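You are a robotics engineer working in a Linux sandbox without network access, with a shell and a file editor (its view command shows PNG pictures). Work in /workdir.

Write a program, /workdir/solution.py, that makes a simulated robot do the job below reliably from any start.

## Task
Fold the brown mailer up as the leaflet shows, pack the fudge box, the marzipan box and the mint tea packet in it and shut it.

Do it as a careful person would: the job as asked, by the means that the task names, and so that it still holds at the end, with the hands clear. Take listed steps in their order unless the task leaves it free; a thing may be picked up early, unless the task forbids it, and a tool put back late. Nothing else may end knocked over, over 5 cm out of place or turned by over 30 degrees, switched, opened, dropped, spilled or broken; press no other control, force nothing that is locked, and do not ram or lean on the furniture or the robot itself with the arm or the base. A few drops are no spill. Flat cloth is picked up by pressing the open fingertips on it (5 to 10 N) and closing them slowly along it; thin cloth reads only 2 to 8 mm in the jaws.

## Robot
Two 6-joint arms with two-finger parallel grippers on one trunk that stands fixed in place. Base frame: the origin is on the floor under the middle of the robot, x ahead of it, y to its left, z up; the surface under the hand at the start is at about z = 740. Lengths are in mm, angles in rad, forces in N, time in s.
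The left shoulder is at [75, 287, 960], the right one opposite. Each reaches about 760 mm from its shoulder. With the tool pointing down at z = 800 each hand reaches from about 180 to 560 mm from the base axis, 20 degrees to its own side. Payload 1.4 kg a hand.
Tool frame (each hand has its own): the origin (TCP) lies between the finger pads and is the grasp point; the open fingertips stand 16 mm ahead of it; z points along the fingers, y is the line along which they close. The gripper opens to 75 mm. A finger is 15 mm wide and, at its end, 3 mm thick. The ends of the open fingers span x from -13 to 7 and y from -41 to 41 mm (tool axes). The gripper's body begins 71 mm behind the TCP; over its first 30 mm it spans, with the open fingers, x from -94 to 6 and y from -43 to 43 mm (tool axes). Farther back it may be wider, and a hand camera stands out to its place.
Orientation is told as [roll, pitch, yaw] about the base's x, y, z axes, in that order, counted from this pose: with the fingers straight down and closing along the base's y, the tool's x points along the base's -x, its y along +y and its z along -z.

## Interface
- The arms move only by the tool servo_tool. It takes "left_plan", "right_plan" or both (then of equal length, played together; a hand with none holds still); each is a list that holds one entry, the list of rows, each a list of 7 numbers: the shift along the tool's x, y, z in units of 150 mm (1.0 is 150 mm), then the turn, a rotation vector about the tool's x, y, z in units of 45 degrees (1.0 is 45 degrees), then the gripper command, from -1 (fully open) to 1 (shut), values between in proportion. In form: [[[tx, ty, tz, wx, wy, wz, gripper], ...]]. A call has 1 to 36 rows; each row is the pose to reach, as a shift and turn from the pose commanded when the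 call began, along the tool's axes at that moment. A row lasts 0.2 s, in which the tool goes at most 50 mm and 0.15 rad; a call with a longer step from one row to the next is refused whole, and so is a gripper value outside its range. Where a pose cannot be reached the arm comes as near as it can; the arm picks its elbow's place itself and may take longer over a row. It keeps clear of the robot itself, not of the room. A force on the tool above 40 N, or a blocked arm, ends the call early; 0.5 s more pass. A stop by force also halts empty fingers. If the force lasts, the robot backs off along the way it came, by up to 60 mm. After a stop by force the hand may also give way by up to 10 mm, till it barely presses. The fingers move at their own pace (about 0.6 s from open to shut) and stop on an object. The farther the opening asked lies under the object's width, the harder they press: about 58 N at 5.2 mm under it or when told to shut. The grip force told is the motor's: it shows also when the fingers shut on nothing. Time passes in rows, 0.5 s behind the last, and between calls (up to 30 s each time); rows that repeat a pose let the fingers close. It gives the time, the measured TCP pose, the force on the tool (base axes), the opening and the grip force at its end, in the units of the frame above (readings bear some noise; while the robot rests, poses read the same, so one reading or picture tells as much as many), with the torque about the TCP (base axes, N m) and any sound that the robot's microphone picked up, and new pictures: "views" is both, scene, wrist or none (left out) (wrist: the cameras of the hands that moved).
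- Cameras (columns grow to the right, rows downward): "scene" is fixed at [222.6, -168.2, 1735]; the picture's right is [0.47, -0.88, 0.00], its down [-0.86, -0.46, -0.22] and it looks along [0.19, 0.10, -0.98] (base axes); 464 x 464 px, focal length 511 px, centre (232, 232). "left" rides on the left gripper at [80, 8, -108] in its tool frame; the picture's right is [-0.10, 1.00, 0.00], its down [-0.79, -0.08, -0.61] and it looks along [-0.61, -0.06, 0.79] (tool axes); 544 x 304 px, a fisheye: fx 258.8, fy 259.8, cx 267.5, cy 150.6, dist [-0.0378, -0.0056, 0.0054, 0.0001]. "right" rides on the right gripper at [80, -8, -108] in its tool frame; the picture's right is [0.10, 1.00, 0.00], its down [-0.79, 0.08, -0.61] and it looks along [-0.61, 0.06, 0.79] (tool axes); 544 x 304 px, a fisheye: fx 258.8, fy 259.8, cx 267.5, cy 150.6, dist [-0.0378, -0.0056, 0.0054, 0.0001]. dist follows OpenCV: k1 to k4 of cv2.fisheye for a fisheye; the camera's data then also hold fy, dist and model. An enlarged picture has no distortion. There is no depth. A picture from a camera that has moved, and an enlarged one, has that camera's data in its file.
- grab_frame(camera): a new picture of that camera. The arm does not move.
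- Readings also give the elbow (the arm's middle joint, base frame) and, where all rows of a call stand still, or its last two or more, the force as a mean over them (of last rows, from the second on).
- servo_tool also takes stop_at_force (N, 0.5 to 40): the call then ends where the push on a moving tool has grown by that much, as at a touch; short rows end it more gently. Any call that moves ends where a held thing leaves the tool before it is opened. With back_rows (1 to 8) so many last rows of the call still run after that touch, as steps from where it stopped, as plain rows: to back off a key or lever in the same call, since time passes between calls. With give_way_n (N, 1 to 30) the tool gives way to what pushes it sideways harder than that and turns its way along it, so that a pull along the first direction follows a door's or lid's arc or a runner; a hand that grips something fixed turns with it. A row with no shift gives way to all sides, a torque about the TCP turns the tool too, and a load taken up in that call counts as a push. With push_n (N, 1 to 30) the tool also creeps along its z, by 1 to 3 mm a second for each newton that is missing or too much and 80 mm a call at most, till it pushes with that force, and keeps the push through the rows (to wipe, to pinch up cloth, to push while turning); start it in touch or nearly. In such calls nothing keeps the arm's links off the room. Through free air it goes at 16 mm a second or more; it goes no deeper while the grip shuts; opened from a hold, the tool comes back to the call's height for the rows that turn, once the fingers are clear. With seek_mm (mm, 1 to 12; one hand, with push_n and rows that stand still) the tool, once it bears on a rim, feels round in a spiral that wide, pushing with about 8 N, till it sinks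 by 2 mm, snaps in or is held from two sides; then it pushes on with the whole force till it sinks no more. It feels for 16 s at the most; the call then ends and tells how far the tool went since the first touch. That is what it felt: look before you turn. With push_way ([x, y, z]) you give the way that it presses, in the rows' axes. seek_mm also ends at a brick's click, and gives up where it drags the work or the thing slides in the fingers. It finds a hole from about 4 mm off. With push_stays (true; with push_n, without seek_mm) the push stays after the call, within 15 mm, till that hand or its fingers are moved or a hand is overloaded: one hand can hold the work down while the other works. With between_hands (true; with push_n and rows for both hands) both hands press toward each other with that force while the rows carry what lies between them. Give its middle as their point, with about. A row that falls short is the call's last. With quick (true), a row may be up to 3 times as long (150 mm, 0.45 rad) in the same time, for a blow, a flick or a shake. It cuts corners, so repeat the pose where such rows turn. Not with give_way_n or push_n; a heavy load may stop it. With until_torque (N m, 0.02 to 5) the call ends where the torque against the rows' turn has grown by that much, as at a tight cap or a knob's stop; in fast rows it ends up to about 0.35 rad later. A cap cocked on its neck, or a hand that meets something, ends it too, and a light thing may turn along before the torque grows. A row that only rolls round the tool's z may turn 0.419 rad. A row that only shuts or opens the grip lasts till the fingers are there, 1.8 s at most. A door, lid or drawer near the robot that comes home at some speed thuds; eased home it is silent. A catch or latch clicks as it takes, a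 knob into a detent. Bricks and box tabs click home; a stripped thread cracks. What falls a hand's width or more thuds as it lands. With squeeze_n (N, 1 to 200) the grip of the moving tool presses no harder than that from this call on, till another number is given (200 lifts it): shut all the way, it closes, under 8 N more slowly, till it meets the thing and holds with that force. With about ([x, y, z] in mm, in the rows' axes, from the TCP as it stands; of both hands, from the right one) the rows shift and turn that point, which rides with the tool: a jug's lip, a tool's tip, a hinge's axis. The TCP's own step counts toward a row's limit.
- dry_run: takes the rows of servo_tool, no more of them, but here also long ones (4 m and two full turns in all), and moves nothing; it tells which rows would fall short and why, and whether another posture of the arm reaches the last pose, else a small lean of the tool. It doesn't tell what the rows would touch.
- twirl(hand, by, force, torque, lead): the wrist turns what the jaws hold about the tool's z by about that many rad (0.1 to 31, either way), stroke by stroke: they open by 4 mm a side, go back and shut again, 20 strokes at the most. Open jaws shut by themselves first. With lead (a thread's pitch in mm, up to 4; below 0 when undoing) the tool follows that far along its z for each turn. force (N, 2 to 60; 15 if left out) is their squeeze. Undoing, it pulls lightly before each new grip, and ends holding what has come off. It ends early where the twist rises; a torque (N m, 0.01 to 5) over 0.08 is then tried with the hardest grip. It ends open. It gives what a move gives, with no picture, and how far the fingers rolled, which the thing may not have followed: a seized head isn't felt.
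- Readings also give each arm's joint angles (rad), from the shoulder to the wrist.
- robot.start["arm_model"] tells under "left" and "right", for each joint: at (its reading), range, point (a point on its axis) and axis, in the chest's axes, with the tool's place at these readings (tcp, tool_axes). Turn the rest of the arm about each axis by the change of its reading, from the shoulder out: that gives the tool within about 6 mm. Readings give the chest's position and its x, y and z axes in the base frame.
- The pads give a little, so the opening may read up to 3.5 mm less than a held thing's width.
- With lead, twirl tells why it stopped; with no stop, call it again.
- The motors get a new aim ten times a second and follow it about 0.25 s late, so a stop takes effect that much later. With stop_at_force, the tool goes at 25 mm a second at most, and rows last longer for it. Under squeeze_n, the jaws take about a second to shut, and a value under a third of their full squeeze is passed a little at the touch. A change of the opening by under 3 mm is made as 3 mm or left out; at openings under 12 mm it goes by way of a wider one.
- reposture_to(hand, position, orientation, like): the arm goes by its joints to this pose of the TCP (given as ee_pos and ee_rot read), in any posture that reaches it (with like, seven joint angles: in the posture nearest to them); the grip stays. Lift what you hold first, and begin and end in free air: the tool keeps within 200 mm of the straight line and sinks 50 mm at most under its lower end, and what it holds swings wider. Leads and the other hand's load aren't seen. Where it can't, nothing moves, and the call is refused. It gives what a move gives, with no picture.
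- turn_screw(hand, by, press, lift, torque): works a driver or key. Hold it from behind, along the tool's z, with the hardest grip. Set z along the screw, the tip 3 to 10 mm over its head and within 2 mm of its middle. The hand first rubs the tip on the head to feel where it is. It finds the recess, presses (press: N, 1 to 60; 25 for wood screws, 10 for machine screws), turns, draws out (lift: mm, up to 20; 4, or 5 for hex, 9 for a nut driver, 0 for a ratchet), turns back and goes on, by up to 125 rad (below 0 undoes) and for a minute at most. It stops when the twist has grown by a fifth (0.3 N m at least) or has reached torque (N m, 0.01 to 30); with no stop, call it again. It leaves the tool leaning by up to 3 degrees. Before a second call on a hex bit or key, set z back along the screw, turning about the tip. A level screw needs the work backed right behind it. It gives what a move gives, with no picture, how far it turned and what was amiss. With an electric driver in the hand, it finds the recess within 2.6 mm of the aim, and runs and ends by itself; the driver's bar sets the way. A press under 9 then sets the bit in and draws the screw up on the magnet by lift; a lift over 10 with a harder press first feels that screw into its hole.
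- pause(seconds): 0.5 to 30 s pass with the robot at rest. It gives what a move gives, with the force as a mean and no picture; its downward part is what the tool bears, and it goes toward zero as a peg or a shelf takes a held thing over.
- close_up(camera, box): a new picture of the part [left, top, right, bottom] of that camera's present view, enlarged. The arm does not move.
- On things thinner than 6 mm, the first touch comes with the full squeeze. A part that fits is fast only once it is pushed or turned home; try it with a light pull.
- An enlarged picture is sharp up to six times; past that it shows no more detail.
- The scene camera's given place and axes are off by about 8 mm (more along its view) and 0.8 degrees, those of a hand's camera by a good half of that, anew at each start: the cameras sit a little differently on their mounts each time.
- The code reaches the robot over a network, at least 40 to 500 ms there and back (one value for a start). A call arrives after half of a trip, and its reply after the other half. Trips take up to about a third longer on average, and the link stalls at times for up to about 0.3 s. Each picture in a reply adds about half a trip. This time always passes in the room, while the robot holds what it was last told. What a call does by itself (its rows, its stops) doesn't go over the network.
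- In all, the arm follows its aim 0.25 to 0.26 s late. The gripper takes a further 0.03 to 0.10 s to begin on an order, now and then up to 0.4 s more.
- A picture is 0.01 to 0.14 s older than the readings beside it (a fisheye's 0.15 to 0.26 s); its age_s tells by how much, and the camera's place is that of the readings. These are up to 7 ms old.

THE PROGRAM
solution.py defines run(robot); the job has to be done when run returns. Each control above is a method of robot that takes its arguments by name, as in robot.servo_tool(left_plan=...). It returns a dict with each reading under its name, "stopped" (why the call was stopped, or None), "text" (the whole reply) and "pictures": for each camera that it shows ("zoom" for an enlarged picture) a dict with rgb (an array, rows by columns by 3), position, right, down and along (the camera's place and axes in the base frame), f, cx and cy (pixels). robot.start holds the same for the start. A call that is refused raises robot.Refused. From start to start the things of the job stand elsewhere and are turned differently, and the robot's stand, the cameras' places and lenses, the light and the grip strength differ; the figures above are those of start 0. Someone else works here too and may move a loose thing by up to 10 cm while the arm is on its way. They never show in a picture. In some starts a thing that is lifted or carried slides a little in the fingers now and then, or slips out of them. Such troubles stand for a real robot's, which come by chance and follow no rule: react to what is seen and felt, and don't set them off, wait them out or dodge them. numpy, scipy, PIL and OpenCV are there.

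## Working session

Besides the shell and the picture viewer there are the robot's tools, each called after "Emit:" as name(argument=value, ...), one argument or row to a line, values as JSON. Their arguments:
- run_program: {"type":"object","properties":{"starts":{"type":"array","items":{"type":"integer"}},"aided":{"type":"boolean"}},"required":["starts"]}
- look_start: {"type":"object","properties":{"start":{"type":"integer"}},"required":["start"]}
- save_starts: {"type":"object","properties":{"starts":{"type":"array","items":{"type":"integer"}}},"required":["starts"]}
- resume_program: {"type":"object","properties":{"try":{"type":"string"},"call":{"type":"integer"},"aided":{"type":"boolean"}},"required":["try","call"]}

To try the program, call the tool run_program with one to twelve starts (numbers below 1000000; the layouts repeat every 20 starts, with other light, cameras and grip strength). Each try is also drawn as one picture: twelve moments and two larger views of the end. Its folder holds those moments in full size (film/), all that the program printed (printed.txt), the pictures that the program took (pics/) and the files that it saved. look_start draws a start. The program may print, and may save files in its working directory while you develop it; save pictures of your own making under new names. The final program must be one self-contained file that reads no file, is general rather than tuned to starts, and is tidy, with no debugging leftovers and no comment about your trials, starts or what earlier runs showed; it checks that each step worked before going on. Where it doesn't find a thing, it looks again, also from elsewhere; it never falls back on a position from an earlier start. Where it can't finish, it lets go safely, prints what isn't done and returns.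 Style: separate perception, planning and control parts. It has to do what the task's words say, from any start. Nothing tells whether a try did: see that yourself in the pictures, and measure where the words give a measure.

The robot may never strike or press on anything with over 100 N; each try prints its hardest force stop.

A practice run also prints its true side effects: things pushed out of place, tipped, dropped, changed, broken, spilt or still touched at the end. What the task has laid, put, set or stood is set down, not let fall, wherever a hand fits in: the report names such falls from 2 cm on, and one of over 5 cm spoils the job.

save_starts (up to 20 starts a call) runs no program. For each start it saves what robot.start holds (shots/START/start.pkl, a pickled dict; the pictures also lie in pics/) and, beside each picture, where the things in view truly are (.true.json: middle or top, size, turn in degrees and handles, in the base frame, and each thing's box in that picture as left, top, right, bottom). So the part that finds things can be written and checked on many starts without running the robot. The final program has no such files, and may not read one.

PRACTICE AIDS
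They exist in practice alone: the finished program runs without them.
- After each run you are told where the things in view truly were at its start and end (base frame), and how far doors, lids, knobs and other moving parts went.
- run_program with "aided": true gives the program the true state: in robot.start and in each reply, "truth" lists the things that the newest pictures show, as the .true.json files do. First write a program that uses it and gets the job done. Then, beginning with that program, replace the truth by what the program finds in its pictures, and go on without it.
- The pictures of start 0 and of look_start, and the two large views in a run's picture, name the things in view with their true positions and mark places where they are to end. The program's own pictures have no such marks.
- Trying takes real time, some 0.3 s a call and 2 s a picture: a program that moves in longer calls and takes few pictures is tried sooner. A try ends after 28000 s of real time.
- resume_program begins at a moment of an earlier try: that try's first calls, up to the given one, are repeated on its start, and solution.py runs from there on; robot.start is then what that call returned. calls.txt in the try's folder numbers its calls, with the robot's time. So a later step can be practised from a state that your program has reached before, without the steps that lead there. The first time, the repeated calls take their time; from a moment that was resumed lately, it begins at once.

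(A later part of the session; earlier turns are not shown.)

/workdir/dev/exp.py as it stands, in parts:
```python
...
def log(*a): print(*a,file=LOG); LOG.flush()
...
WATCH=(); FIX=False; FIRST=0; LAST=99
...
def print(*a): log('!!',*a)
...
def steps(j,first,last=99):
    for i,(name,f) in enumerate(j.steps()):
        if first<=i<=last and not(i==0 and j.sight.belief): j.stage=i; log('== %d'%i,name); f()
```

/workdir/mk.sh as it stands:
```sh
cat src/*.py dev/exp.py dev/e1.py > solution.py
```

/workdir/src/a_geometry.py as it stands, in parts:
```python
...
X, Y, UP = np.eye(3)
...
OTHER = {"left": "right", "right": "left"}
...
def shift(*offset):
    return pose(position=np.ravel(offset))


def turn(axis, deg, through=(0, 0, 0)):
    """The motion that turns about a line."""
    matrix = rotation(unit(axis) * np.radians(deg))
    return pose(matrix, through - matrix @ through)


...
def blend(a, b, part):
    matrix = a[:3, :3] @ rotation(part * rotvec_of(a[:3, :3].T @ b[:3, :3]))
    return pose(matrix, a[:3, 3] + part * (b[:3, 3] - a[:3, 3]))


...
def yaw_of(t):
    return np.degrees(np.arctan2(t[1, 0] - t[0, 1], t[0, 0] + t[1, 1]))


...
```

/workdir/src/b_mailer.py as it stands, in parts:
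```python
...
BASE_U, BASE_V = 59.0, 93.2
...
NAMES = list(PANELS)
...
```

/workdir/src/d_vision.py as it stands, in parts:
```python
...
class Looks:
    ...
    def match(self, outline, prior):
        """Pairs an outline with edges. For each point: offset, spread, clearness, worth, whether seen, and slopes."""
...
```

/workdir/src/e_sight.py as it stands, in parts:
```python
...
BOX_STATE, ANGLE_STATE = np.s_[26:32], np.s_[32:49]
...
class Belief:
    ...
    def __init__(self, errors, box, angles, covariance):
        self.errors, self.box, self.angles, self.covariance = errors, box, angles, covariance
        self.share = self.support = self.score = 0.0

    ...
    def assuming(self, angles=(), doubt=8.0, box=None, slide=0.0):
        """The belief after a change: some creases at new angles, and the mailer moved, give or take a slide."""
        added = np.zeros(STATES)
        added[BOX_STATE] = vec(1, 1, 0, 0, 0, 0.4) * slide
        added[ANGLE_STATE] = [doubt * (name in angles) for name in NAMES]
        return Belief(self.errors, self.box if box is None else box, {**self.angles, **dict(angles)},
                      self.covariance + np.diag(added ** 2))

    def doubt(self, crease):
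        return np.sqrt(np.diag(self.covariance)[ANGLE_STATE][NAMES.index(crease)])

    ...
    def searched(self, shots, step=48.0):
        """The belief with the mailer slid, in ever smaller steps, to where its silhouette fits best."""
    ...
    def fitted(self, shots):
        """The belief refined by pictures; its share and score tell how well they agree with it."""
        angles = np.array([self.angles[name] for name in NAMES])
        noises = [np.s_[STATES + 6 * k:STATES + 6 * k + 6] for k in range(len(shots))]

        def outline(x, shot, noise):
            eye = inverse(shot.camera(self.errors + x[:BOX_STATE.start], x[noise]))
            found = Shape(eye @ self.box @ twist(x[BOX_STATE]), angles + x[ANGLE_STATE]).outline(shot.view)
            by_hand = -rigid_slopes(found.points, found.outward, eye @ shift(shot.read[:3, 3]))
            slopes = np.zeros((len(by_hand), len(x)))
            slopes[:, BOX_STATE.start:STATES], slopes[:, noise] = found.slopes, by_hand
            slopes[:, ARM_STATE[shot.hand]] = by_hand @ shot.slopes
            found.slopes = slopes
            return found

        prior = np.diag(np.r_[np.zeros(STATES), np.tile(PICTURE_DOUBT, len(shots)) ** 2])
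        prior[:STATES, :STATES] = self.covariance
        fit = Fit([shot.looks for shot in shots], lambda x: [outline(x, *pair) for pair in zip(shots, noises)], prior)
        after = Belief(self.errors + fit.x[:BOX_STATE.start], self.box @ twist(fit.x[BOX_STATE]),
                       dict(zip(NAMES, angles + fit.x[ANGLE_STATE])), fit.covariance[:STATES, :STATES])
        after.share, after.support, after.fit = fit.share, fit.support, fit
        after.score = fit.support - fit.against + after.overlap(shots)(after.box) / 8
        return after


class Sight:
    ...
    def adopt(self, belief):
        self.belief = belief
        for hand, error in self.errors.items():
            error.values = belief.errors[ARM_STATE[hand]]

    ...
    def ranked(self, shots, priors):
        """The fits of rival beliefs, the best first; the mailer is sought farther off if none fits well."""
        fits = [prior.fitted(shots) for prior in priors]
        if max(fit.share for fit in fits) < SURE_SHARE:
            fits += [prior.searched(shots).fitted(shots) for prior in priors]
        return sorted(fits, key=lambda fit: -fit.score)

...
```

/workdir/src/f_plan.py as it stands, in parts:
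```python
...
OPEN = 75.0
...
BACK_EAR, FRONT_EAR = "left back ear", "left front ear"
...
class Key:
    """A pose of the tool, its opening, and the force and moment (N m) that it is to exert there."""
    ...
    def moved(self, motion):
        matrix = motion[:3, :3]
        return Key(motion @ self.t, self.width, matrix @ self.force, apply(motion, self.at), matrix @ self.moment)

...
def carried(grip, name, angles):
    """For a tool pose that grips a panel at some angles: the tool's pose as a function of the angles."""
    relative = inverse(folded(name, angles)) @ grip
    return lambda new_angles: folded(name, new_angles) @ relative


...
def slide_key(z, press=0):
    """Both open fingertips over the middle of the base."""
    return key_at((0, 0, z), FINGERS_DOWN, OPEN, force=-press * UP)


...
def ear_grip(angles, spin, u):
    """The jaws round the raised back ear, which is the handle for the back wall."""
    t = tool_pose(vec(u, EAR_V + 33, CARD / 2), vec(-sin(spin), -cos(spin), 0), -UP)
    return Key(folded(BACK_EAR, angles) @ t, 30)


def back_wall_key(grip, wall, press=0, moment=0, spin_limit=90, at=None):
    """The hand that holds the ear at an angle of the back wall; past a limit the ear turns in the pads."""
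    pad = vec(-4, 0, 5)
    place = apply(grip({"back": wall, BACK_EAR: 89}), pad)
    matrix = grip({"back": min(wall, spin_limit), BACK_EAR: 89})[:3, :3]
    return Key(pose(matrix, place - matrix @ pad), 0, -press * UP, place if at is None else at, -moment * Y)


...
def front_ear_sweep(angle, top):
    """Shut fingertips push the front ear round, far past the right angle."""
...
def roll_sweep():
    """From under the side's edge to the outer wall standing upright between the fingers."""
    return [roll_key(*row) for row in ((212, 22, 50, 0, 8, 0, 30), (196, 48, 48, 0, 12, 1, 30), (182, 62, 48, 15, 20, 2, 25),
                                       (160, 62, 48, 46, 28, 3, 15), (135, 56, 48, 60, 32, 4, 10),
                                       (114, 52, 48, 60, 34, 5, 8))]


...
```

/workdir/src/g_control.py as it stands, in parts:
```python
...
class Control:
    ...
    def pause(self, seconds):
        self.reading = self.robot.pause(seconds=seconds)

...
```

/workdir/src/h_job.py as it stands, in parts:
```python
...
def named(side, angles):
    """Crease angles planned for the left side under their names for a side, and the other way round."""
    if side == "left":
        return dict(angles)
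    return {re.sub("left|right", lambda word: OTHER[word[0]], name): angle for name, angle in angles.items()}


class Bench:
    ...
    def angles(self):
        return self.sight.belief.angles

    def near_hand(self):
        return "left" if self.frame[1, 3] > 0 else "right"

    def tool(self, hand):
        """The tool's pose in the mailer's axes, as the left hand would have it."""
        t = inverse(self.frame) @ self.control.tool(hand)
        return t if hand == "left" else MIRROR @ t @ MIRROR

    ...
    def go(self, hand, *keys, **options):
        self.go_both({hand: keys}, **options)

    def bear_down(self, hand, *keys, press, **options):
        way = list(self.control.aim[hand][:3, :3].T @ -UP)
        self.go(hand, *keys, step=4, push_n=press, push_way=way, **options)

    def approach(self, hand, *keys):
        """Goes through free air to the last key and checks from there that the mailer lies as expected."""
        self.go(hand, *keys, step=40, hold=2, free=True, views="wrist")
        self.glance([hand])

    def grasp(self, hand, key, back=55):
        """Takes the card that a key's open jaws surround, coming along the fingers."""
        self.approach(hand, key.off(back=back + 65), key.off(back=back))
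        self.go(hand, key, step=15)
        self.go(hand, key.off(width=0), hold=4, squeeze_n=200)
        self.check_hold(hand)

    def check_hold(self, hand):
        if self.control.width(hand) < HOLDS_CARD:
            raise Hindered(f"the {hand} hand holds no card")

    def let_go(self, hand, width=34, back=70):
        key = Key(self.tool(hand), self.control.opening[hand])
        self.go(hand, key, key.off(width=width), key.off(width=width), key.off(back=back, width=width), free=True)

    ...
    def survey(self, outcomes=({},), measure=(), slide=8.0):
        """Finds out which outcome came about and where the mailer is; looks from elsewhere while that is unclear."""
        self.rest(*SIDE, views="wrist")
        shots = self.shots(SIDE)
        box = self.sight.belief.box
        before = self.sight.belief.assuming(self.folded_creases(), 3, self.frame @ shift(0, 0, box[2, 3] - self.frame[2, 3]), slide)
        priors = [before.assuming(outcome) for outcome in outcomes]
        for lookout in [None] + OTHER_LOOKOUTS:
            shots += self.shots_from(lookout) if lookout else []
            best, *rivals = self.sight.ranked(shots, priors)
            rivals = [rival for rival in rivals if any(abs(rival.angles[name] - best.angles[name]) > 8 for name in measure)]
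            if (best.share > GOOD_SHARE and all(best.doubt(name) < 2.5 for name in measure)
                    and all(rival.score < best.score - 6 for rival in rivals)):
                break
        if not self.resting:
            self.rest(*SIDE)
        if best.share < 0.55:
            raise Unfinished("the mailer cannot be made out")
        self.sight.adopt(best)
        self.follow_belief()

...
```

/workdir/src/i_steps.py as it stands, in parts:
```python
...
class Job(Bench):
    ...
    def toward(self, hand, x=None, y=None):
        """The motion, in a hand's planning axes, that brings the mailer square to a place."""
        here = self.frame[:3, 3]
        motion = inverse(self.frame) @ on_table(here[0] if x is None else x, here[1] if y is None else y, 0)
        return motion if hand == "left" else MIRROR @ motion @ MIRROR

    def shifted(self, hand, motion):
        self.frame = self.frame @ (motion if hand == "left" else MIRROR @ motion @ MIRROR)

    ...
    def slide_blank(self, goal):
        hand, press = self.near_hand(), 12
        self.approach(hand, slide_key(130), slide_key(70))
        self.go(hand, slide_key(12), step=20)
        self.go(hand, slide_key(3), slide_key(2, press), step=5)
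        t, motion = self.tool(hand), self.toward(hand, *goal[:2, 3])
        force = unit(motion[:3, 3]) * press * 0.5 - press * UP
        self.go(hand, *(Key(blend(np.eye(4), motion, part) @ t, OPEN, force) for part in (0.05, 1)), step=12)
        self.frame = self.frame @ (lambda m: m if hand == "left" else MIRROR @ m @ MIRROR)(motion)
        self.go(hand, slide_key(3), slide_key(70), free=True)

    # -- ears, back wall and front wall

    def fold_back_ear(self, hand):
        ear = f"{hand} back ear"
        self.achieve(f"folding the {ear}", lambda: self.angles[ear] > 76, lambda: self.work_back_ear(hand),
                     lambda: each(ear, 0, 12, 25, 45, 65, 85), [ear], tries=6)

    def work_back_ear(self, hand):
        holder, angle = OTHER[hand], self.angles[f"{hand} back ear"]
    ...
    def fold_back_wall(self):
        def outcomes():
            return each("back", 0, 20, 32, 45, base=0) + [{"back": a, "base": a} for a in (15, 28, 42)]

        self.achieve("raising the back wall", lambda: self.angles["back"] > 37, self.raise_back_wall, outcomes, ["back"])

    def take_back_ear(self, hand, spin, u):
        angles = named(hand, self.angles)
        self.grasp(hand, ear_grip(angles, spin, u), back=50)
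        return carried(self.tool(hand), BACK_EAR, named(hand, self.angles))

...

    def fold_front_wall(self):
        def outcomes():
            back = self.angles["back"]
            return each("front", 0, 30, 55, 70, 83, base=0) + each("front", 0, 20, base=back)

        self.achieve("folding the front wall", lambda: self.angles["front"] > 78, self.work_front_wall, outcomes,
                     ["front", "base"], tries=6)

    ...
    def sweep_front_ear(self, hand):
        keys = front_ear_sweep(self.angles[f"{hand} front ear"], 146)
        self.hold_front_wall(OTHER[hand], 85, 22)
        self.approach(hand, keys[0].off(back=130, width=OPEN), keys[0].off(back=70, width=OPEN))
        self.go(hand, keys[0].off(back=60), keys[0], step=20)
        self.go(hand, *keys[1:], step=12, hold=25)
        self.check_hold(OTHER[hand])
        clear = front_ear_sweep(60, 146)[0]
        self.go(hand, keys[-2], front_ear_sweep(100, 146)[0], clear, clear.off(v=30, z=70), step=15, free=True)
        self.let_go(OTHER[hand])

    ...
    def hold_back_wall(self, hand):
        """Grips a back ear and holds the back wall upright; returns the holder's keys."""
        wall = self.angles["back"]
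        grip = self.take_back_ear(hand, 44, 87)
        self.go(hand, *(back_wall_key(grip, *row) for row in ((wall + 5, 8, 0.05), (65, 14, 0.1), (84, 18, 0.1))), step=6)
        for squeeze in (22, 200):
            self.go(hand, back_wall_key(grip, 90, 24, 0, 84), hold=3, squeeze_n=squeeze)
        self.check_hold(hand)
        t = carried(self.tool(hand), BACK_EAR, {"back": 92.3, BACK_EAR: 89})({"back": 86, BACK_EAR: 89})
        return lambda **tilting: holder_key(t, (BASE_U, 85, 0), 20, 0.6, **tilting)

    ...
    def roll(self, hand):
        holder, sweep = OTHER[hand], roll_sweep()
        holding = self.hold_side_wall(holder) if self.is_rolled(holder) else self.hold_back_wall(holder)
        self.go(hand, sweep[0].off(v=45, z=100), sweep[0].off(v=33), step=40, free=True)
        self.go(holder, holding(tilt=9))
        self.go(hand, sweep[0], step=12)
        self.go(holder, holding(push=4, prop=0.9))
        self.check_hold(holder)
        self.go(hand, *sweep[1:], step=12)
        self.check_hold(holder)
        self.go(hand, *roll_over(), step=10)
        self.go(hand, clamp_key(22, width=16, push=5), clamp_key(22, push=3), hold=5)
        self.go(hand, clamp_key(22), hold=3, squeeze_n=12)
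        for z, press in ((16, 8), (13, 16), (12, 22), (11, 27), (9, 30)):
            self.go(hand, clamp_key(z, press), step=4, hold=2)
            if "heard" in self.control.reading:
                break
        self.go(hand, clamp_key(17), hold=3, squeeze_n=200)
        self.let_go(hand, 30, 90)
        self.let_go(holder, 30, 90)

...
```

```bash
cd /workdir; sed -i 's/self.share = self.support = self.score = 0.0/self.share = self.support = self.against = self.score = 0.0/; s/after.share, after.support, after.fit = fit.share, fit.support, fit/after.share, after.support, after.against, after.fit = fit.share, fit.support, fit.against, fit/' src/e_sight.py; cat > dev/e1.py <<'P'
FIX=True; WATCH=(2,3,4,5,6,7,8,9,10,11,12,13,14)
def main(j,first): steps(j,first,5)
P
sh mk.sh
cat > lg <<'P'
#!/bin/bash
# lg RUN [width] [s]   s = summary lines only
for d in $(ls -d /workdir/runs/${1:-$(ls /workdir/runs | tail -1 | cut -c1-3)}*); do echo "--- ${d##*/}"; python3 - $d ${2:-150} "$3" <<'Q'
import sys,re
d=sys.argv[1]; t=open(d+'/log.txt').read()
calls={}
try:
    for l in open(d+'/calls.txt'):
        w=l.split()
        if len(w)>3 and w[0].isdigit(): calls.setdefault(w[1],w[0])
except Exception: pass
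t=re.sub(r' +',' ',t).replace('[ ','[').replace(' ]',']').replace('. ',' ').replace('.]',']').replace('-0 ','0 ').replace('-0]','0]')
c=''; on=True; rng=re.match(r'(\d+)-(\d+)',sys.argv[3])
for l in t.split('\n'):
    m=re.match(r'#(\d+\.\d) ',l)
    if l.startswith('== ') and rng: on=int(rng[1])<=int(l.split()[1])<=int(rng[2])
    if m:
        c=calls[min(calls,key=lambda k:abs(float(k)-float(m[1])))] if calls else m[1]
        l=c+l[m.end()-1:]
    if l.startswith('SURVEY'): l='S@'+c+l[6:]
    if sys.argv[3]=='s' and (m or l.startswith(' glance')): continue
    if l.strip() and on: print(l[:int(sys.argv[2])].rstrip())
Q
done
P
```

```text
(no output)
```

Emit:
run_program(
  starts=[5],
  aided=true,
)

```text
start 5: the program crashed; ended at 0 s after 0 calls; force stops 0; side effects: none; picture: runs/087_start5/film.png
truly, at the start (base frame, mm): brown mailer middle [386.0, 24.0, 741.0], turned -97.0 degrees; fudge box middle [598.0, 234.0, 749.0], turned -13.0 degrees; brown mailer inside top [390.0, 23.0, 743.0], turned -97.0 degrees; marzipan box middle [415.0, -254.0, 749.0], turned -15.0 degrees; mint tea packet middle [544.0, -218.0, 749.0], turned 103.0 degrees; waste strainer middle [361.0, 481.0, 765.0], turned -90.0 degrees; waste bowl middle [361.0, 571.0, 780.0], turned -90.0 degrees; brown mailer right inner wall middle [362.0, -169.0, 741.0], turned to 0.0 degrees (shut 90.0, open 0.0); brown mailer right front ear middle [283.0, -80.0, 741.0], turned to -0.0 degrees (shut 90.0, open 0.0); brown mailer right wall top middle [366.0, -135.0, 741.0], turned to 0.0 degrees (shut 90.0, open 0.0); brown mailer right outer wall middle [370.0, -100.0, 741.0], turned to -0.0 degrees (shut 90.0, open 0.0); thumb screw middle [451.0, 481.0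, 779.0], turned -90.0 degrees; brown mailer right back ear middle [460.0, -103.0, 741.0], turned to 0.0 degrees (shut 90.0, open 0.0); waste gasket middle [451.0, 571.0, 765.0], turned -90.0 degrees; brown mailer front wall middle [297.0, 35.0, 741.0], turned to 0.0 degrees (shut 90.0, open 0.0); long slat middle [461.0, -353.0, 770.0], turned -180.0 degrees
truly, at the end (base frame, mm): brown mailer middle [386.0, 24.0, 741.0], turned -97.0 degrees; fudge box middle [598.0, 234.0, 749.0], turned -13.0 degrees; brown mailer inside top [390.0, 23.0, 743.0], turned -97.0 degrees; marzipan box middle [415.0, -254.0, 749.0], turned -15.0 degrees; mint tea packet middle [544.0, -218.0, 749.0], turned 103.0 degrees; waste strainer middle [361.0, 481.0, 765.0], turned -90.0 degrees; waste bowl middle [361.0, 571.0, 780.0], turned -90.0 degrees; brown mailer right inner wall middle [362.0, -169.0, 741.0], turned to 0.0 degrees (shut 90.0, open 0.0); brown mailer right front ear middle [283.0, -80.0, 741.0], turned to -0.0 degrees (shut 90.0, open 0.0); brown mailer right wall top middle [366.0, -135.0, 741.0], turned to 0.0 degrees (shut 90.0, open 0.0); brown mailer right outer wall middle [370.0, -100.0, 741.0], turned to -0.0 degrees (shut 90.0, open 0.0); thumb screw middle [451.0, 481.0, 779.0], turned -90.0 degrees; brown mailer right back ear middle [460.0, -103.0, 741.0], turned to 0.0 degrees (shut 90.0, open 0.0); waste gasket middle [451.0, 571.0, 765.0], turned -90.0 degrees; brown mailer front wall middle [297.0, 35.0, 741.0], turned to 0.0 degrees (shut 90.0, open 0.0); long slat middle [461.0, -353.0, 770.0], turned -180.0 degrees
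truly, parts that move: brown mailer right inner wall turns from 90 (shut) to 0 (open) degrees: 0 at the start, 0 to 0 on the way, 0 at the end; brown mailer right front ear turns from 90 (shut) to 0 (open) degrees: -0 at the start, -0 to -0 on the way, -0 at the end; brown mailer right wall top turns from 90 (shut) to 0 (open) degrees: 0 at the start, 0 to 0 on the way, 0 at the end; brown mailer right outer wall turns from 90 (shut) to 0 (open) degrees: -0 at the start, -0 to -0 on the way, -0 at the end; brown mailer right back ear turns from 90 (shut) to 0 (open) degrees: 0 at the start, 0 to 0 on the way, 0 at the end; brown mailer front wall turns from 90 (shut) to 0 (open) degrees: 0 at the start, 0 to 0 on the way, 0 at the end
Traceback (most recent call last):
  File "solution.py", line 1849, in run
    main(j,first)
    ~~~~^^^^^^^^^
  File "solution.py", line 1857, in main
    def main(j,first): steps(j,first,5)
                       ~~~~~^^^^^^^^^^^
  File "solution.py", line 1855, in steps
    if first<=i<=last and not(i==0 and j.sight.belief): j.stage=i; log('== %d'%i,name); f()
                                                                   ~~~^^^^^^^^^^^^^^^^
  File "solution.py", line 1756, in log
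    def log(*a): print(*a,file=LOG); LOG.flush()
                 ~~~~~^^^^^^^^^^^^^
TypeError: print() got an unexpected keyword argument 'file'

During handling of the above exception, another exception occurred:

Traceback (most recent call last):
  File "solution.py", line 1850, in run
    except Exception: log('!!',traceback.format_exc()[-300:])
                      ~~~^^^^^^^^^^^^^^^^^^^^^^^^^^^^^^^^^^^^
  File "solution.py", line 1756, in log
    def log(*a): print(*a,file=LOG); LOG.flush()
                 ~~~~~^^^^^^^^^^^^^
TypeError: print() got an unexpected keyword argument 'file'
```

```bash
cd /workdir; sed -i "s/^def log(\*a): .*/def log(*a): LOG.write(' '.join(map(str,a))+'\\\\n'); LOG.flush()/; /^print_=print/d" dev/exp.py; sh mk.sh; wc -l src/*
```

```text
   93 src/a_geometry.py
   72 src/b_mailer.py
   93 src/c_arm.py
  294 src/d_vision.py
  227 src/e_sight.py
  293 src/f_plan.py
  100 src/g_control.py
  170 src/h_job.py
  409 src/i_steps.py
 1751 total
```

Emit:
run_program(
  starts=[5],
  aided=true,
)

```text
start 5: the program ran to its end; ended at 267 s after 97 calls; force stops 1, the hardest at 40 N; side effects: none; picture: runs/088_start5/film.png
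truly, at the start (base frame, mm): brown mailer middle [386.0, 24.0, 741.0], turned -97.0 degrees; fudge box middle [598.0, 234.0, 749.0], turned -13.0 degrees; brown mailer inside top [390.0, 23.0, 743.0], turned -97.0 degrees; marzipan box middle [415.0, -254.0, 749.0], turned -15.0 degrees; mint tea packet middle [544.0, -218.0, 749.0], turned 103.0 degrees; waste strainer middle [361.0, 481.0, 765.0], turned -90.0 degrees; waste bowl middle [361.0, 571.0, 780.0], turned -90.0 degrees; brown mailer right inner wall middle [362.0, -169.0, 741.0], turned to 0.0 degrees (shut 90.0, open 0.0); brown mailer right front ear middle [283.0, -80.0, 741.0], turned to -0.0 degrees (shut 90.0, open 0.0); brown mailer right wall top middle [366.0, -135.0, 741.0], turned to 0.0 degrees (shut 90.0, open 0.0); brown mailer right outer wall middle [370.0, -100.0, 741.0], turned to -0.0 degrees (shut 90.0, open 0.0); thumb screw middle [451.0, 481.0, 779.0], turned -90.0 degrees; brown mailer right back ear middle [460.0, -103.0, 741.0], turned to 0.0 degrees (shut 90.0, open 0.0); waste gasket middle [451.0, 571.0, 765.0], turned -90.0 degrees; brown mailer front wall middle [297.0, 35.0, 741.0], turned to 0.0 degrees (shut 90.0, open 0.0); long slat middle [461.0, -353.0, 770.0], turned -180.0 degrees
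truly, at the end (base frame, mm): brown mailer middle [363.0, 25.0, 742.0], turned -91.0 degrees; fudge box middle [598.0, 234.0, 749.0], turned -13.0 degrees; brown mailer inside top [367.0, 24.0, 743.0], turned -91.0 degrees; marzipan box middle [415.0, -254.0, 749.0], turned -15.0 degrees; mint tea packet middle [544.0, -218.0, 749.0], turned 103.0 degrees; brown mailer right front ear middle [298.0, -91.0, 771.0], turned to -0.9 degrees (shut 90.0, open 0.0); brown mailer left front ear middle [302.0, 142.0, 771.0], turned to -0.9 degrees (shut 90.0, open 0.0); brown mailer right inner wall middle [360.0, -170.0, 743.0], turned to -0.0 degrees (shut 90.0, open 0.0); brown mailer left inner wall middle [366.0, 219.0, 742.0], turned to -0.0 degrees (shut 90.0, open 0.0); brown mailer right wall top middle [360.0, -135.0, 742.0], turned to 0.0 degrees (shut 90.0, open 0.0); brown mailer left wall top middle [366.0, 184.0, 742.0], turned to -0.0 degrees (shut 90.0, open 0.0); brown mailer right outer wall middle [361.0, -100.0, 742.0], turned to 0.6 degrees (shut 90.0, open 0.0); brown mailer left outer wall middle [365.0, 150.0, 742.0], turned to 0.1 degrees (shut 90.0, open 0.0); brown mailer right back ear middle [435.0, -67.0, 779.0], turned to 89.6 degrees (shut 90.0, open 0.0); brown mailer left back ear middle [438.0, 114.0, 779.0], turned to 88.4 degrees (shut 90.0, open 0.0); brown mailer right lid wing middle [527.0, -84.0, 798.0], turned to 0.1 degrees (shut 90.0, open 0.0)
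truly, parts that move: brown mailer right inner wall turns from 90 (shut) to 0 (open) degrees: 0 at the start, 0 to 0 on the way, -0 at the end; brown mailer right front ear turns from 90 (shut) to 0 (open) degrees: -0 at the start, -13.9 to -0 on the way, -0.9 at the end; brown mailer right wall top turns from 90 (shut) to 0 (open) degrees: 0 at the start, 0 to 0 on the way, 0 at the end; brown mailer right outer wall turns from 90 (shut) to 0 (open) degrees: -0 at the start, -0 to 1.4 on the way, 0.6 at the end; brown mailer right back ear turns from 90 (shut) to 0 (open) degrees: 0 at the start, 0 to 153.6 on the way, 89.6 at the end; brown mailer front wall turns from 90 (shut) to 0 (open) degrees: 0 at the start, 0 to 142.9 on the way, 83.1 at the end; brown mailer left inner wall turns from 90 (shut) to 0 (open) degrees: 0 at the start, 0 to 0 on the way, -0 at the end; brown mailer left front ear turns from 90 (shut) to 0 (open) degrees: -0 at the start, -13.9 to 0.1 on the way, -0.9 at the end
```

```bash
cd /workdir; ./lg "" 130
```

```text
--- 088_start5
== 0 find the blank
1 L[-42 213 174] F[-6 0 -1] w75 R[-41 -213 175] F[-1 0 2] w75
2 L[87 127 116] F[2 0 0] w75 R[85 -128 116] F[-4 -2 1] w75
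3 L[38 120 99] F[-2 -1 2] w75 R[38 -120 96] F[-3 1 -1] w75
4 L[8 124 133] F[-6 3 0] w75 R[10 -124 134] F[-5 -3 -1] w75
5 L[-31 163 93] F[4 1 -1] w75 R[-31 -164 93] F[6 0 -2] w75
6 L[-40 209 171] F[1 0 -2] w75 R[-39 -209 172] F[-1 -1 -2] w75
CAL [5, 6] 0.98 d[-1 -2]-0.6 ['fudge box', 'marzipan box', 'mint tea packet'] [0.1 -0.2 0.5 -0.8 -0.3 -0.2 0.1 0 0.7 1.4 -0.6 -1.6
== 1 make room
7 L[-1 -2 71] F[-2 1 3] w75
 glance sh0.98/64 [0 1 1] d[-1 -4]-0.3
8 L[-1 -2 11] F[-1 1 3] w75
9 L[-2 -1 3] F[-1 2 19] w75
10 L[-36 -3 2] F[9 3 22] w75 M[361 25]-4
11 L[1 2 64] F[1 0 -4] w75 M[359 25]-3
12 L[-38 212 173] F[5 -1 0] w75 R[-40 -211 173] F[5 1 1] w75
S@12 n2 sh0.98 d[-2 -3]-0.8
13 L[-2 -1 72] F[-1 0 1] w75
 glance sh0.98/64 [-1 1 0] d[0 -3]-0.4
14 L[-1 -1 12] F[-1 1 2] w75
15 L[-2 0 3] F[-3 2 20] w75
16 L[-13 1 2] F[10 -3 21] w75 M[356 25]-3
17 L[0 1 64] F[1 1 -3] w75 M[355 26]-2
18 L[-38 212 175] F[5 -1 1] w75 R[-41 -211 173] F[2 0 0] w75
S@18 n2 sh0.97 d[-2 -3]-0.6
== 2 fold the left back ear
19 R[73 -56 67] F[-5 -4 1] w60
 glance sh0.96/61 [0 -3 -1] d[-2 -1]-0.4
20 R[75 -56 16] F[0 0 2] w60
21 R[69 -62 -2] F[-4 -2 28] w60
22 L[95 136 56] F[0 -1 2] w40
 glance sh0.98/62 [-2 2 0] d[-1 -2]-0.7
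23 L[94 135 14] F[-3 0 2] w40
24 L[93 136 5] F[-4 2 12] w40
25 L[93 123 5] F[-2 8 12] w41
26 L[90 112 48] F[2 8 1] w41 Lbe=39
27 L[92 160 109] F[1 -1 -3] w40 Lbe=17
28 R[76 -64 51] F[4 2 -3] w60
29 L[-38 209 174] F[5 1 1] w75 R[-38 -209 172] F[0 0 -2] w75
S@29 n2 sh0.97 Lbe=17~2.1 d[-2 -3]-0.7
30 R[75 -56 66] F[-1 -2 4] w60
 glance sh0.95/60 [0 -3 0] d[-2 -1]-0.4
31 R[74 -56 16] F[0 0 3] w60
32 R[69 -63 -2] F[-3 -3 28] w60
33 L[91 141 59] F[1 1 2] w40
 glance sh0.98/77 [-1 2 0] d[-2 -3]-0.7
34 L[91 118 14] F[-5 2 3] w40
35 L[91 35 30] F[-5 3 2] w40 Lbe=152
36 L[91 35 30] F[-4 3 2] w40
37 L[93 118 115] F[2 -2 -2] w40 Lbe=88
38 R[76 -65 51] F[0 0 -3] w60
39 L[-39 209 173] F[6 0 1] w75 R[-38 -209 174] F[5 2 0] w75
40 L[0 181 214] F[-3 0 -3] w75 R[1 -181 213] F[0 -1 -3] w75
41 L[-40 210 175] F[0 0 3] w75 R[-42 -210 174] F[2 1 2] w75
S@41 n4 sh0.98 Lbe=89~2.0 d[-2 -3]-0.6
== 3 fold the right back ear
42 L[75 55 66] F[-1 1 2] w60
 glance sh0.98/82 [-1 2 0] d[-1 -4]-0.4
43 L[76 55 15] F[0 0 3] w60
44 L[68 59 -1] F[-2 3 30] w60
45 R[94 -135 55] F[0 0 3] w40
 glance sh0.98/63 [0 -2 0] d[0 -2]-0.5
46 R[94 -135 14] F[0 0 3] w40
47 R[93 -138 5] F[2 0 13] w40
48 R[93 -124 6] F[2 -9 11] w41
49 R[89 -113 48] F[-1 -8 3] w41 Rbe=38
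50 R[94 -162 109] F[0 1 -4] w40 Rbe=16
51 L[75 63 51] F[4 -3 -4] w60
52 L[-38 210 172] F[2 -1 0] w75 R[-38 -209 174] F[5 0 0] w75
S@52 n2 sh0.97 Rbe=15~2.1 d[-2 -2]-0.4
53 L[74 55 66] F[0 0 3] w60
 glance sh0.98/83 [-1 2 0] d[-1 -4]-0.4
54 L[75 56 15] F[0 1 3] w60
55 L[68 60 -1] F[-3 3 28] w60
56 R[93 -143 60] F[-1 -1 2] w40
 glance sh0.95/69 [-1 -2 0] d[-1 -2]-0.3
57 R[91 -126 13] F[-4 -7 8] w40
58 R[93 -34 29] F[-5 -4 2] w40 Rbe=154
59 R[93 -34 29] F[-5 -3 2] w40
60 R[93 -118 113] F[0 0 -4] w40 Rbe=90
61 L[74 63 51] F[2 -2 -3] w60
62 L[-40 210 173] F[6 1 1] w75 R[-39 -208 175] F[-4 0 -2] w75
63 L[0 182 214] F[6 -1 2] w75 R[2 -181 214] F[0 0 -1] w75
64 L[-41 209 175] F[0 1 2] w75 R[-43 -210 176] F[0 1 2] w75
S@64 n4 sh0.98 Rbe=90~2.1 d[-2 -3]-0.3
== 4 raise the back wall
65 L[83 91 84] F[-9 4 0] w30
 glance sh0.99/75 [-1 1 0] d[-1 -4]-0.6
66 L[78 90 35] F[-1 0 3] w30
67 L[77 90 33] F[7 -2 2] w2 M[355 25]-2
68 L[43 93 39] F[0 1 4] w2 M[338 29]-4 back=33
69 L[42 94 32] F[-5 1 28] w2 M[344 27]-4 back=38
70 L[28 93 30] F[-6 1 19] w2 Lbe=90 back=61
71 L[21 94 11] F[-4 -1 17] w3 M[345 27]-4 back=81
72 L[30 91 7] F[-4 1 12] w3 row 4 (left hand): limit at 40 N (the readings are from afte M[353 26]-5 back=88
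!! raising the back wall: stopped in row 4 (left hand): the force on the tool passed its limit at 40 N (the readings are from afte
73 L[-23 97 50] F[0 0 -4] w26 Lbe=88 M[354 26]-5 back=34
74 L[-41 212 171] F[-4 -1 -1] w75 R[-42 -211 174] F[2 1 0] w75
S@74 n2 sh0.94 back=33~1.1 d[-3 -3]0.2
75 L[64 89 88] F[-7 3 0] w31
 glance sh0.96/75 [-1 1 0] d[-2 -4]0.0
76 L[61 89 40] F[0 0 2] w31
77 L[60 90 39] F[-5 3 2] w2 M[353 25]-5
78 L[57 90 36] F[3 1 24] w2 back=39
79 L[40 90 33] F[1 1 20] w2 back=62
80 L[32 93 26] F[-3 1 24] w3 back=74 lid=-8
81 L[30 92 23] F[-2 1 25] w3 lid=-11
82
83 L[-4 98 76] F[1 1 -3] w34 M[352 25]-5 back=36 lid=0
84 L[-39 212 175] F[-5 -1 -1] w75 R[-41 -211 174] F[5 0 1] w75
S@84 n2 sh0.95 back=37~1.1 d[-2 -2]-0.5
== 5 raise the front wall
85 L[119 38 82] F[-2 1 0] w23
 glance sh0.94/56 [-2 -1 0] d[0 -2]0.0
86 L[157 40 12] F[-9 3 2] w0 M[365 24]-5 t36
87 L[162 38 138] F[1 -1 -4] w0
88 L[-38 213 174] F[5 0 1] w75 R[-42 -211 174] F[4 0 0] w75
S@88 n2 sh0.92 front=1~1.0 base=37~0.5
89 L[-110 56 124] F[-1 1 4] w44
 glance sh0.71/34 [0 0 0]
90 L[-64 35 89] F[-1 0 4] w44
91 L[-59 35 93] F[0 -2 1] w2 M[364 25]-4 t35 front=12
92 L[-51 33 36] F[-4 2 2] w2 M[358 26]-4 t1 front=100
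93 L[-31 30 20] F[0 -1 9] w2 Lfe=-14 M[307 22]1 Rfe=-14 back=25 front=143
94 L[-48 35 31] F[4 -1 -2] w2 Lfe=-1 M[297 26]-1 Rfe=-1 back=28 front=122
95 L[-64 34 35] F[4 -2 -2] w2 M[362 24]-1 t1 front=88
96 L[-65 59 99] F[0 -1 -4] w34 M[363 25]-1 front=83
97 L[-38 212 174] F[-4 0 -3] w75 R[-38 -210 174] F[-2 0 0] w75
S@97 n2 sh0.91 front=80~1.6 base=2~1.1 d[-2 -3]0.0
END stage 5 cpu 16 calls 97 {'Rin': 0, 'Rfe': -1, 'Rtop': 0, 'Rout': 1, 'Rbe': 90, 'front': 83, 'Lin': 0, 'Lfe': -1, 'Ltop': 0, 'L
```

```bash
cd /workdir; python3 - <<'P'
s=open('src/i_steps.py').read()
a=s.index('    def take_back_ear'); b=s.index('    def fold_front_wall')
s=s[:a]+'''    def stand_back_wall(self, hand):
        """Takes a back ear and turns the back wall upright by it, till the ear stands on the base."""
        wall = self.angles["back"]
        spin = min(wall - self.angles["base"] + 8, 44)
        self.grasp(hand, ear_grip(named(hand, self.angles), spin, 78 + 0.2 * wall), back=50)
        grip, limit = carried(self.tool(hand), BACK_EAR, named(hand, self.angles)), min(spin + 52, 84)

        def key(angle, press):
            moment = 0.009 * (angle - wall) if wall < 25 else 0.1
            return back_wall_key(grip, angle, press, moment, at=(BASE_U, 85, 0) if wall < 25 else None)

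        if wall < 30:
            self.go(hand, *(key(angle, 3).moved(shift(6 * UP)) for angle in np.linspace(wall, 36, 3)))
        self.go(hand, key(max(wall, 36) + 3, 14), key(limit, 18), step=5)
        self.check_hold(hand)
        self.go(hand, back_wall_key(grip, limit, 22, 0.1), hold=2, squeeze_n=20)
        self.go(hand, back_wall_key(grip, 90, 24, 0, limit), step=5, hold=3)
        return grip, limit

    def raise_back_wall(self):
        hand = self.near_hand()
        grip, limit = self.stand_back_wall(hand)
        self.control.pause(5)
        self.go(hand, back_wall_key(grip, 80, 3, 0, limit - 5), step=6)
        self.let_go(hand)

'''+s[b:]
a=s.index('        wall = self.angles["back"]\n        grip = self.take_back_ear(hand, 44, 87)'); b=s.index('        self.check_hold(hand)\n        t = carried(self.tool(hand), BACK_EAR, {"back": 92.3')
s=s[:a]+'''        grip, limit = self.stand_back_wall(hand)
        self.go(hand, back_wall_key(grip, 90, 24, 0, limit), hold=3, squeeze_n=200)
'''+s[b:]
s=s.replace('self.angles["back"] > 37','self.angles["back"] > 33')
a=s.index('        t, motion = self.tool(hand), self.toward'); b=s.index('    # -- ears, back wall')
s=s[:a]+'''        t, motion = self.tool(hand), self.toward(hand, *goal[:2, 3])
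        way, yaw = motion[:3, 3] / max(np.linalg.norm(motion[:3, 3]), 10), np.clip(yaw_of(motion), -3, 3)
        beyond, force = shift(8 * way) @ motion @ turn(UP, yaw), 0.5 * press * way - press * UP
        self.go(hand, *(Key(blend(np.eye(4), beyond, part) @ t, OPEN, force) for part in (0.05, 1)), step=12)
        self.shifted(hand, motion)
        self.go(hand, slide_key(3), slide_key(70), free=True)

'''+s[b:]
open('src/i_steps.py','w').write(s)
s=open('src/e_sight.py').read()
s=s.replace('''        added[ANGLE_STATE] = [doubt * (name in angles) for name in NAMES]
''','''        added[ANGLE_STATE] = [doubt * (name in angles and (name != "base" or angles[name] > 0)) for name in NAMES]
''')
open('src/e_sight.py','w').write(s)
s=open('src/h_job.py').read()
a=s.index('    def bear_down'); b=s.index('    def approach')
s=s[:a]+s[b:]
open('src/h_job.py','w').write(s)
P
cat > dev/e1.py <<'P'
FIX=True; WATCH=(2,3,4,5,6,7,8,9,10,11,12,13,14)
def main(j,first):
    j.sight.adopt(j.sight.belief.assuming({'base':0,'front':83})); steps(j,first,9)
P
sh mk.sh
```

```text
(no output)
```

Emit:
resume_program(
  try="088_start5",
  call=97,
  aided=true,
)

```text
start 5: the program ran to its end; ended at 397 s after 40 calls; force stops 2, the hardest at 46 N; side effects: none; picture: runs/089_start5/film.png
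truly, at the start (base frame, mm): brown mailer middle [386.0, 24.0, 741.0], turned -97.0 degrees; fudge box middle [598.0, 234.0, 749.0], turned -13.0 degrees; brown mailer inside top [390.0, 23.0, 743.0], turned -97.0 degrees; marzipan box middle [415.0, -254.0, 749.0], turned -15.0 degrees; mint tea packet middle [544.0, -218.0, 749.0], turned 103.0 degrees; waste strainer middle [361.0, 481.0, 765.0], turned -90.0 degrees; waste bowl middle [361.0, 571.0, 780.0], turned -90.0 degrees; brown mailer right inner wall middle [362.0, -169.0, 741.0], turned to 0.0 degrees (shut 90.0, open 0.0); brown mailer right front ear middle [283.0, -80.0, 741.0], turned to -0.0 degrees (shut 90.0, open 0.0); brown mailer right wall top middle [366.0, -135.0, 741.0], turned to 0.0 degrees (shut 90.0, open 0.0); brown mailer right outer wall middle [370.0, -100.0, 741.0], turned to -0.0 degrees (shut 90.0, open 0.0); thumb screw middle [451.0, 481.0, 779.0], turned -90.0 degrees; brown mailer right back ear middle [460.0, -103.0, 741.0], turned to 0.0 degrees (shut 90.0, open 0.0); waste gasket middle [451.0, 571.0, 765.0], turned -90.0 degrees; brown mailer front wall middle [297.0, 35.0, 741.0], turned to 0.0 degrees (shut 90.0, open 0.0); long slat middle [461.0, -353.0, 770.0], turned -180.0 degrees
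truly, at the end (base frame, mm): brown mailer middle [376.0, 25.0, 775.0], turned -91.0 degrees; fudge box middle [598.0, 234.0, 749.0], turned -13.0 degrees; brown mailer inside top [380.0, 24.0, 774.0], turned -91.0 degrees; marzipan box middle [415.0, -254.0, 749.0], turned -15.0 degrees; mint tea packet middle [544.0, -218.0, 749.0], turned 103.0 degrees; brown mailer right inner wall middle [372.0, -170.0, 775.0], turned to -0.0 degrees (shut 90.0, open 0.0); brown mailer left inner wall middle [380.0, 219.0, 775.0], turned to -0.0 degrees (shut 90.0, open 0.0); brown mailer left front ear middle [366.0, 114.0, 822.0], turned to 91.7 degrees (shut 90.0, open 0.0); brown mailer right wall top middle [373.0, -135.0, 775.0], turned to 0.0 degrees (shut 90.0, open 0.0); brown mailer left wall top middle [380.0, 184.0, 775.0], turned to -0.0 degrees (shut 90.0, open 0.0); brown mailer right front ear middle [362.0, -64.0, 822.0], turned to 91.7 degrees (shut 90.0, open 0.0); brown mailer left outer wall middle [379.0, 149.0, 775.0], turned to 0.3 degrees (shut 90.0, open 0.0); brown mailer right outer wall middle [374.0, -100.0, 775.0], turned to 0.1 degrees (shut 90.0, open 0.0); brown mailer front wall middle [341.0, 25.0, 835.0], turned to 83.4 degrees (shut 90.0, open 0.0); brown mailer right back ear middle [453.0, -67.0, 769.0], turned to 89.5 degrees (shut 90.0, open 0.0); brown mailer left back ear middle [457.0, 113.0, 769.0], turned to 88.5 degrees (shut 90.0, open 0.0)
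truly, parts that move: brown mailer right inner wall turns from 90 (shut) to 0 (open) degrees: 0 at the start, 0 to 0 on the way, -0 at the end; brown mailer right front ear turns from 90 (shut) to 0 (open) degrees: -0 at the start, -13.9 to 157 on the way, 91.7 at the end; brown mailer right wall top turns from 90 (shut) to 0 (open) degrees: 0 at the start, 0 to 0 on the way, 0 at the end; brown mailer right outer wall turns from 90 (shut) to 0 (open) degrees: -0 at the start, -0 to 1.4 on the way, 0.1 at the end; brown mailer right back ear turns from 90 (shut) to 0 (open) degrees: 0 at the start, 0 to 153.6 on the way, 89.5 at the end; brown mailer front wall turns from 90 (shut) to 0 (open) degrees: 0 at the start, 0 to 142.9 on the way, 83.4 at the end; brown mailer left inner wall turns from 90 (shut) to 0 (open) degrees: 0 at the start, 0 to 0 on the way, -0 at the end; brown mailer left front ear turns from 90 (shut) to 0 (open) degrees: -0 at the start, -13.9 to 157.5 on the way, 91.7 at the end
```

```bash
cd /workdir; ./lg "" 130
```

```text
--- 089_start5
resume 0.4 088_start5/sta stage 5
== 5 raise the front wall
== 6 fold the left front ear
98 R[-70 -54 78] F[0 -2 2] w36 M[363 25]-1
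 glance sh0.89/71 [2 -5 0] d[-4 1]-0.3
99 R[-64 -30 28] F[-1 -4 2] w36
100 R[-63 -29 28] F[-1 -3 2] w2 M[361 25]-1
101 R[-62 -30 30] F[-3 -2 2] w2 M[367 25]0 t1 front=80
102 R[-66 -34 22] F[-3 -4 24] w2 M[367 25]0
103 L[-89 152 94] F[1 1 3] w75
 glance sh0.95/74 [0 1 0] d[-5 -2]-1.0
104 L[-91 127 27] F[0 0 3] w0
105 L[-42 55 29] F[3 0 -3] w0 Lfe=158
106 L[-42 55 29] F[3 1 -2] w0
107 L[-46 165 97] F[0 -1 -3] w0 Lfe=92
108 R[-66 -63 83] F[3 4 -1] w34
109 L[-39 210 173] F[-6 0 -1] w75 R[-40 -212 172] F[-4 -1 -1] w75
110 L[1 180 213] F[2 1 -2] w75 R[0 -181 212] F[0 1 -3] w75
111 L[12 210 242] F[2 1 -2] w75 R[13 -209 243] F[-4 0 -4] w75
112 L[-39 213 174] F[-1 1 2] w75 R[-43 -213 175] F[1 -2 3] w75
S@112 n6 sh0.91 Lfe=92~2.6 d[-2 -2]-0.5
== 7 fold the right front ear
113 L[-69 54 77] F[-1 1 2] w36
 glance sh0.95/81 [1 1 0] d[-3 -3]-0.6
114 L[-63 28 28] F[-3 3 2] w36
115 L[-61 27 29] F[-2 2 3] w2 M[368 25]0 front=82
116 L[-54 26 31] F[-4 2 2] w2 M[375 23]0 t1
117 L[-61 30 24] F[-3 3 24] w2 M[372 25]0 front=84
118 R[-90 -151 93] F[1 -1 2] w75
 glance sh0.96/78 [-5 -1 0] d[-3 -1]0.3
119 R[-92 -127 25] F[0 -1 3] w0
120 R[-40 -53 29] F[2 0 0] w0 Rfe=157
121 R[-40 -53 29] F[3 -1 -1] w0
122 R[-45 -165 95] F[0 1 -4] w0 Rfe=92
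123 L[-67 61 83] F[-1 0 -3] w34
124 L[-39 209 173] F[-5 0 -2] w75 R[-39 -208 173] F[-5 -1 -1] w75
125 L[1 179 213] F[6 1 1] w75 R[2 -180 212] F[-3 -1 -3] w75
126 L[13 208 242] F[4 0 0] w75 R[14 -210 242] F[4 2 1] w75
127 L[-41 213 174] F[0 1 2] w75 R[-40 -213 173] F[-1 -2 2] w75
S@127 n6 sh0.92 Rfe=90~2.4 d[-1 -3]0.2
== 8 roll the right wall
128 L[73 91 93] F[-8 4 0] w30
 glance sh0.94/74 [-1 1 0] d[-1 -4]0.0
129 L[65 90 43] F[1 0 1] w30
130 L[66 90 42] F[-4 2 2] w2 M[372 23]0
131 L[56 90 43] F[7 -3 -1] w2 M[366 24]0 back=36
132 L[40 91 39] F[0 0 11] w2 row 12 (left hand): limit at 46 N (the readings are from aft Lbe=91 M[365 25]-1 back=59
!! rolling the right wall: stopped in row 12 (left hand): the force on the tool passed its limit at 46 N (the readings are from af
133 L[10 95 100] F[1 1 -4] w26 Lbe=88 M[376 25]-1 t34 back=34
134 L[-40 214 175] F[-5 0 -2] w74 R[-40 -212 174] F[-4 0 -1] w75
135 L[0 180 212] F[0 1 -2] w74 R[1 -180 213] F[2 0 -2] w75
136 L[12 209 242] F[2 -1 -1] w74 R[15 -209 245] F[-4 0 -3] w75
137 L[-41 213 174] F[2 0 2] w74 R[-40 -213 175] F[1 -1 2] w75
!! ^^^^^^^^^^^^
 File "solution.py", line 1818, in survey
 try: Job.survey(s,outcomes,measure,*a,**k)
 ~~~~~~~~~~^^^^^^^^^^^^^^^^^^^^^^^^^^^
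 File "solution.py", line 1306, in survey
 raise Unfinished("the mailer cannot be made out")
<run_path>.Unfinished: the mailer cannot be made out
END stage 8 cpu 20 calls 40 {'Rin': 0, 'Rfe': 92, 'Rtop': 0, 'Rout': 0, 'Rbe': 90, 'front': 83, 'Lin': 0, 'Lfe': 92, 'Ltop': 0, 'L
```

```bash
cd /workdir; python3 - <<'P'
s=open('src/i_steps.py').read()
a=s.index('    def stand_back_wall'); b=s.index('    def raise_back_wall')
s=s[:a]+'''    def stand_back_wall(self, hand):
        """Takes a back ear and turns the back wall upright by it, till the ear stands on the base."""
        wall = self.angles["back"]
        spin, u = (np.interp(wall - self.angles["base"], (0, 30), ends) for ends in ((8, 44), (78, 87)))
        limit = min(spin + (40 if self.angles[f"{hand} front ear"] > 45 else 52), 84)
        self.grasp(hand, ear_grip(named(hand, self.angles), spin, u), back=50)
        grip = carried(self.tool(hand), BACK_EAR, named(hand, self.angles))

        def key(angle, press):
            if spin < 20:
                return back_wall_key(grip, angle, press, 0.009 * (angle - wall), at=(BASE_U, 85, 0))
            return back_wall_key(grip, angle, press, 0.1)

        free_to = max(wall + 3, 36 if spin < 20 else 44)
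        self.go(hand, *(key(angle, 3).moved(shift(6 * UP)) for angle in np.linspace(wall, free_to, 3)))
        self.go(hand, *map(key, np.linspace(free_to + 3, limit, 5), np.linspace(12, 18, 5)), step=5)
        self.check_hold(hand)
        self.go(hand, back_wall_key(grip, limit, 22, 0.1), hold=2, squeeze_n=20)
        self.go(hand, *(back_wall_key(grip, a, 24, 0, limit) for a in np.linspace(limit, 90, 4)[1:]), step=5, hold=3)
        return grip, limit

'''+s[b:]
s=s.replace('''front_ear_sweep(self.angles[f"{hand} front ear"], 146)''','''front_ear_sweep(self.angles[f"{hand} front ear"], 136)''')
s=s.replace('''        holder, sweep = OTHER[hand], roll_sweep()
''','''        holder, sweep = OTHER[hand], roll_sweep()
        if self.angles["base"] > 10:
            return self.raise_back_wall()
''')
open('src/i_steps.py','w').write(s)
s=open('src/h_job.py').read()
s=s.replace('best.doubt(name) < 2.5','best.doubt(name) < 3.5')
open('src/h_job.py','w').write(s)
s=open('src/e_sight.py').read()
s=s.replace('''            fits += [prior.searched(shots).fitted(shots) for prior in priors]
''','''            priors = priors + [prior.rocked() for prior in priors if 10 < prior.angles["back"] < 70]
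            fits += [prior.searched(shots).fitted(shots) for prior in priors]
''')
s=s.replace('''    def doubt(self, crease):''','''    def rocked(self):
        """The belief that the mailer has rocked from its base onto its back wall, or the other way."""
        return self.assuming({"base": 0 if self.angles["base"] else self.angles["back"], "back": self.angles["back"]})

    def doubt(self, crease):''')
s=s.replace('0 if self.angles["base"] else','0 if self.angles["base"] > 5 else')
open('src/e_sight.py','w').write(s)
P
cat > dev/e1.py <<'P'
FIX=True; WATCH=(2,3,4,5,6,7,8,9,10,11,12,13,14)
def main(j,first): steps(j,first,9)
P
sh mk.sh
```

```text
(no output)
```

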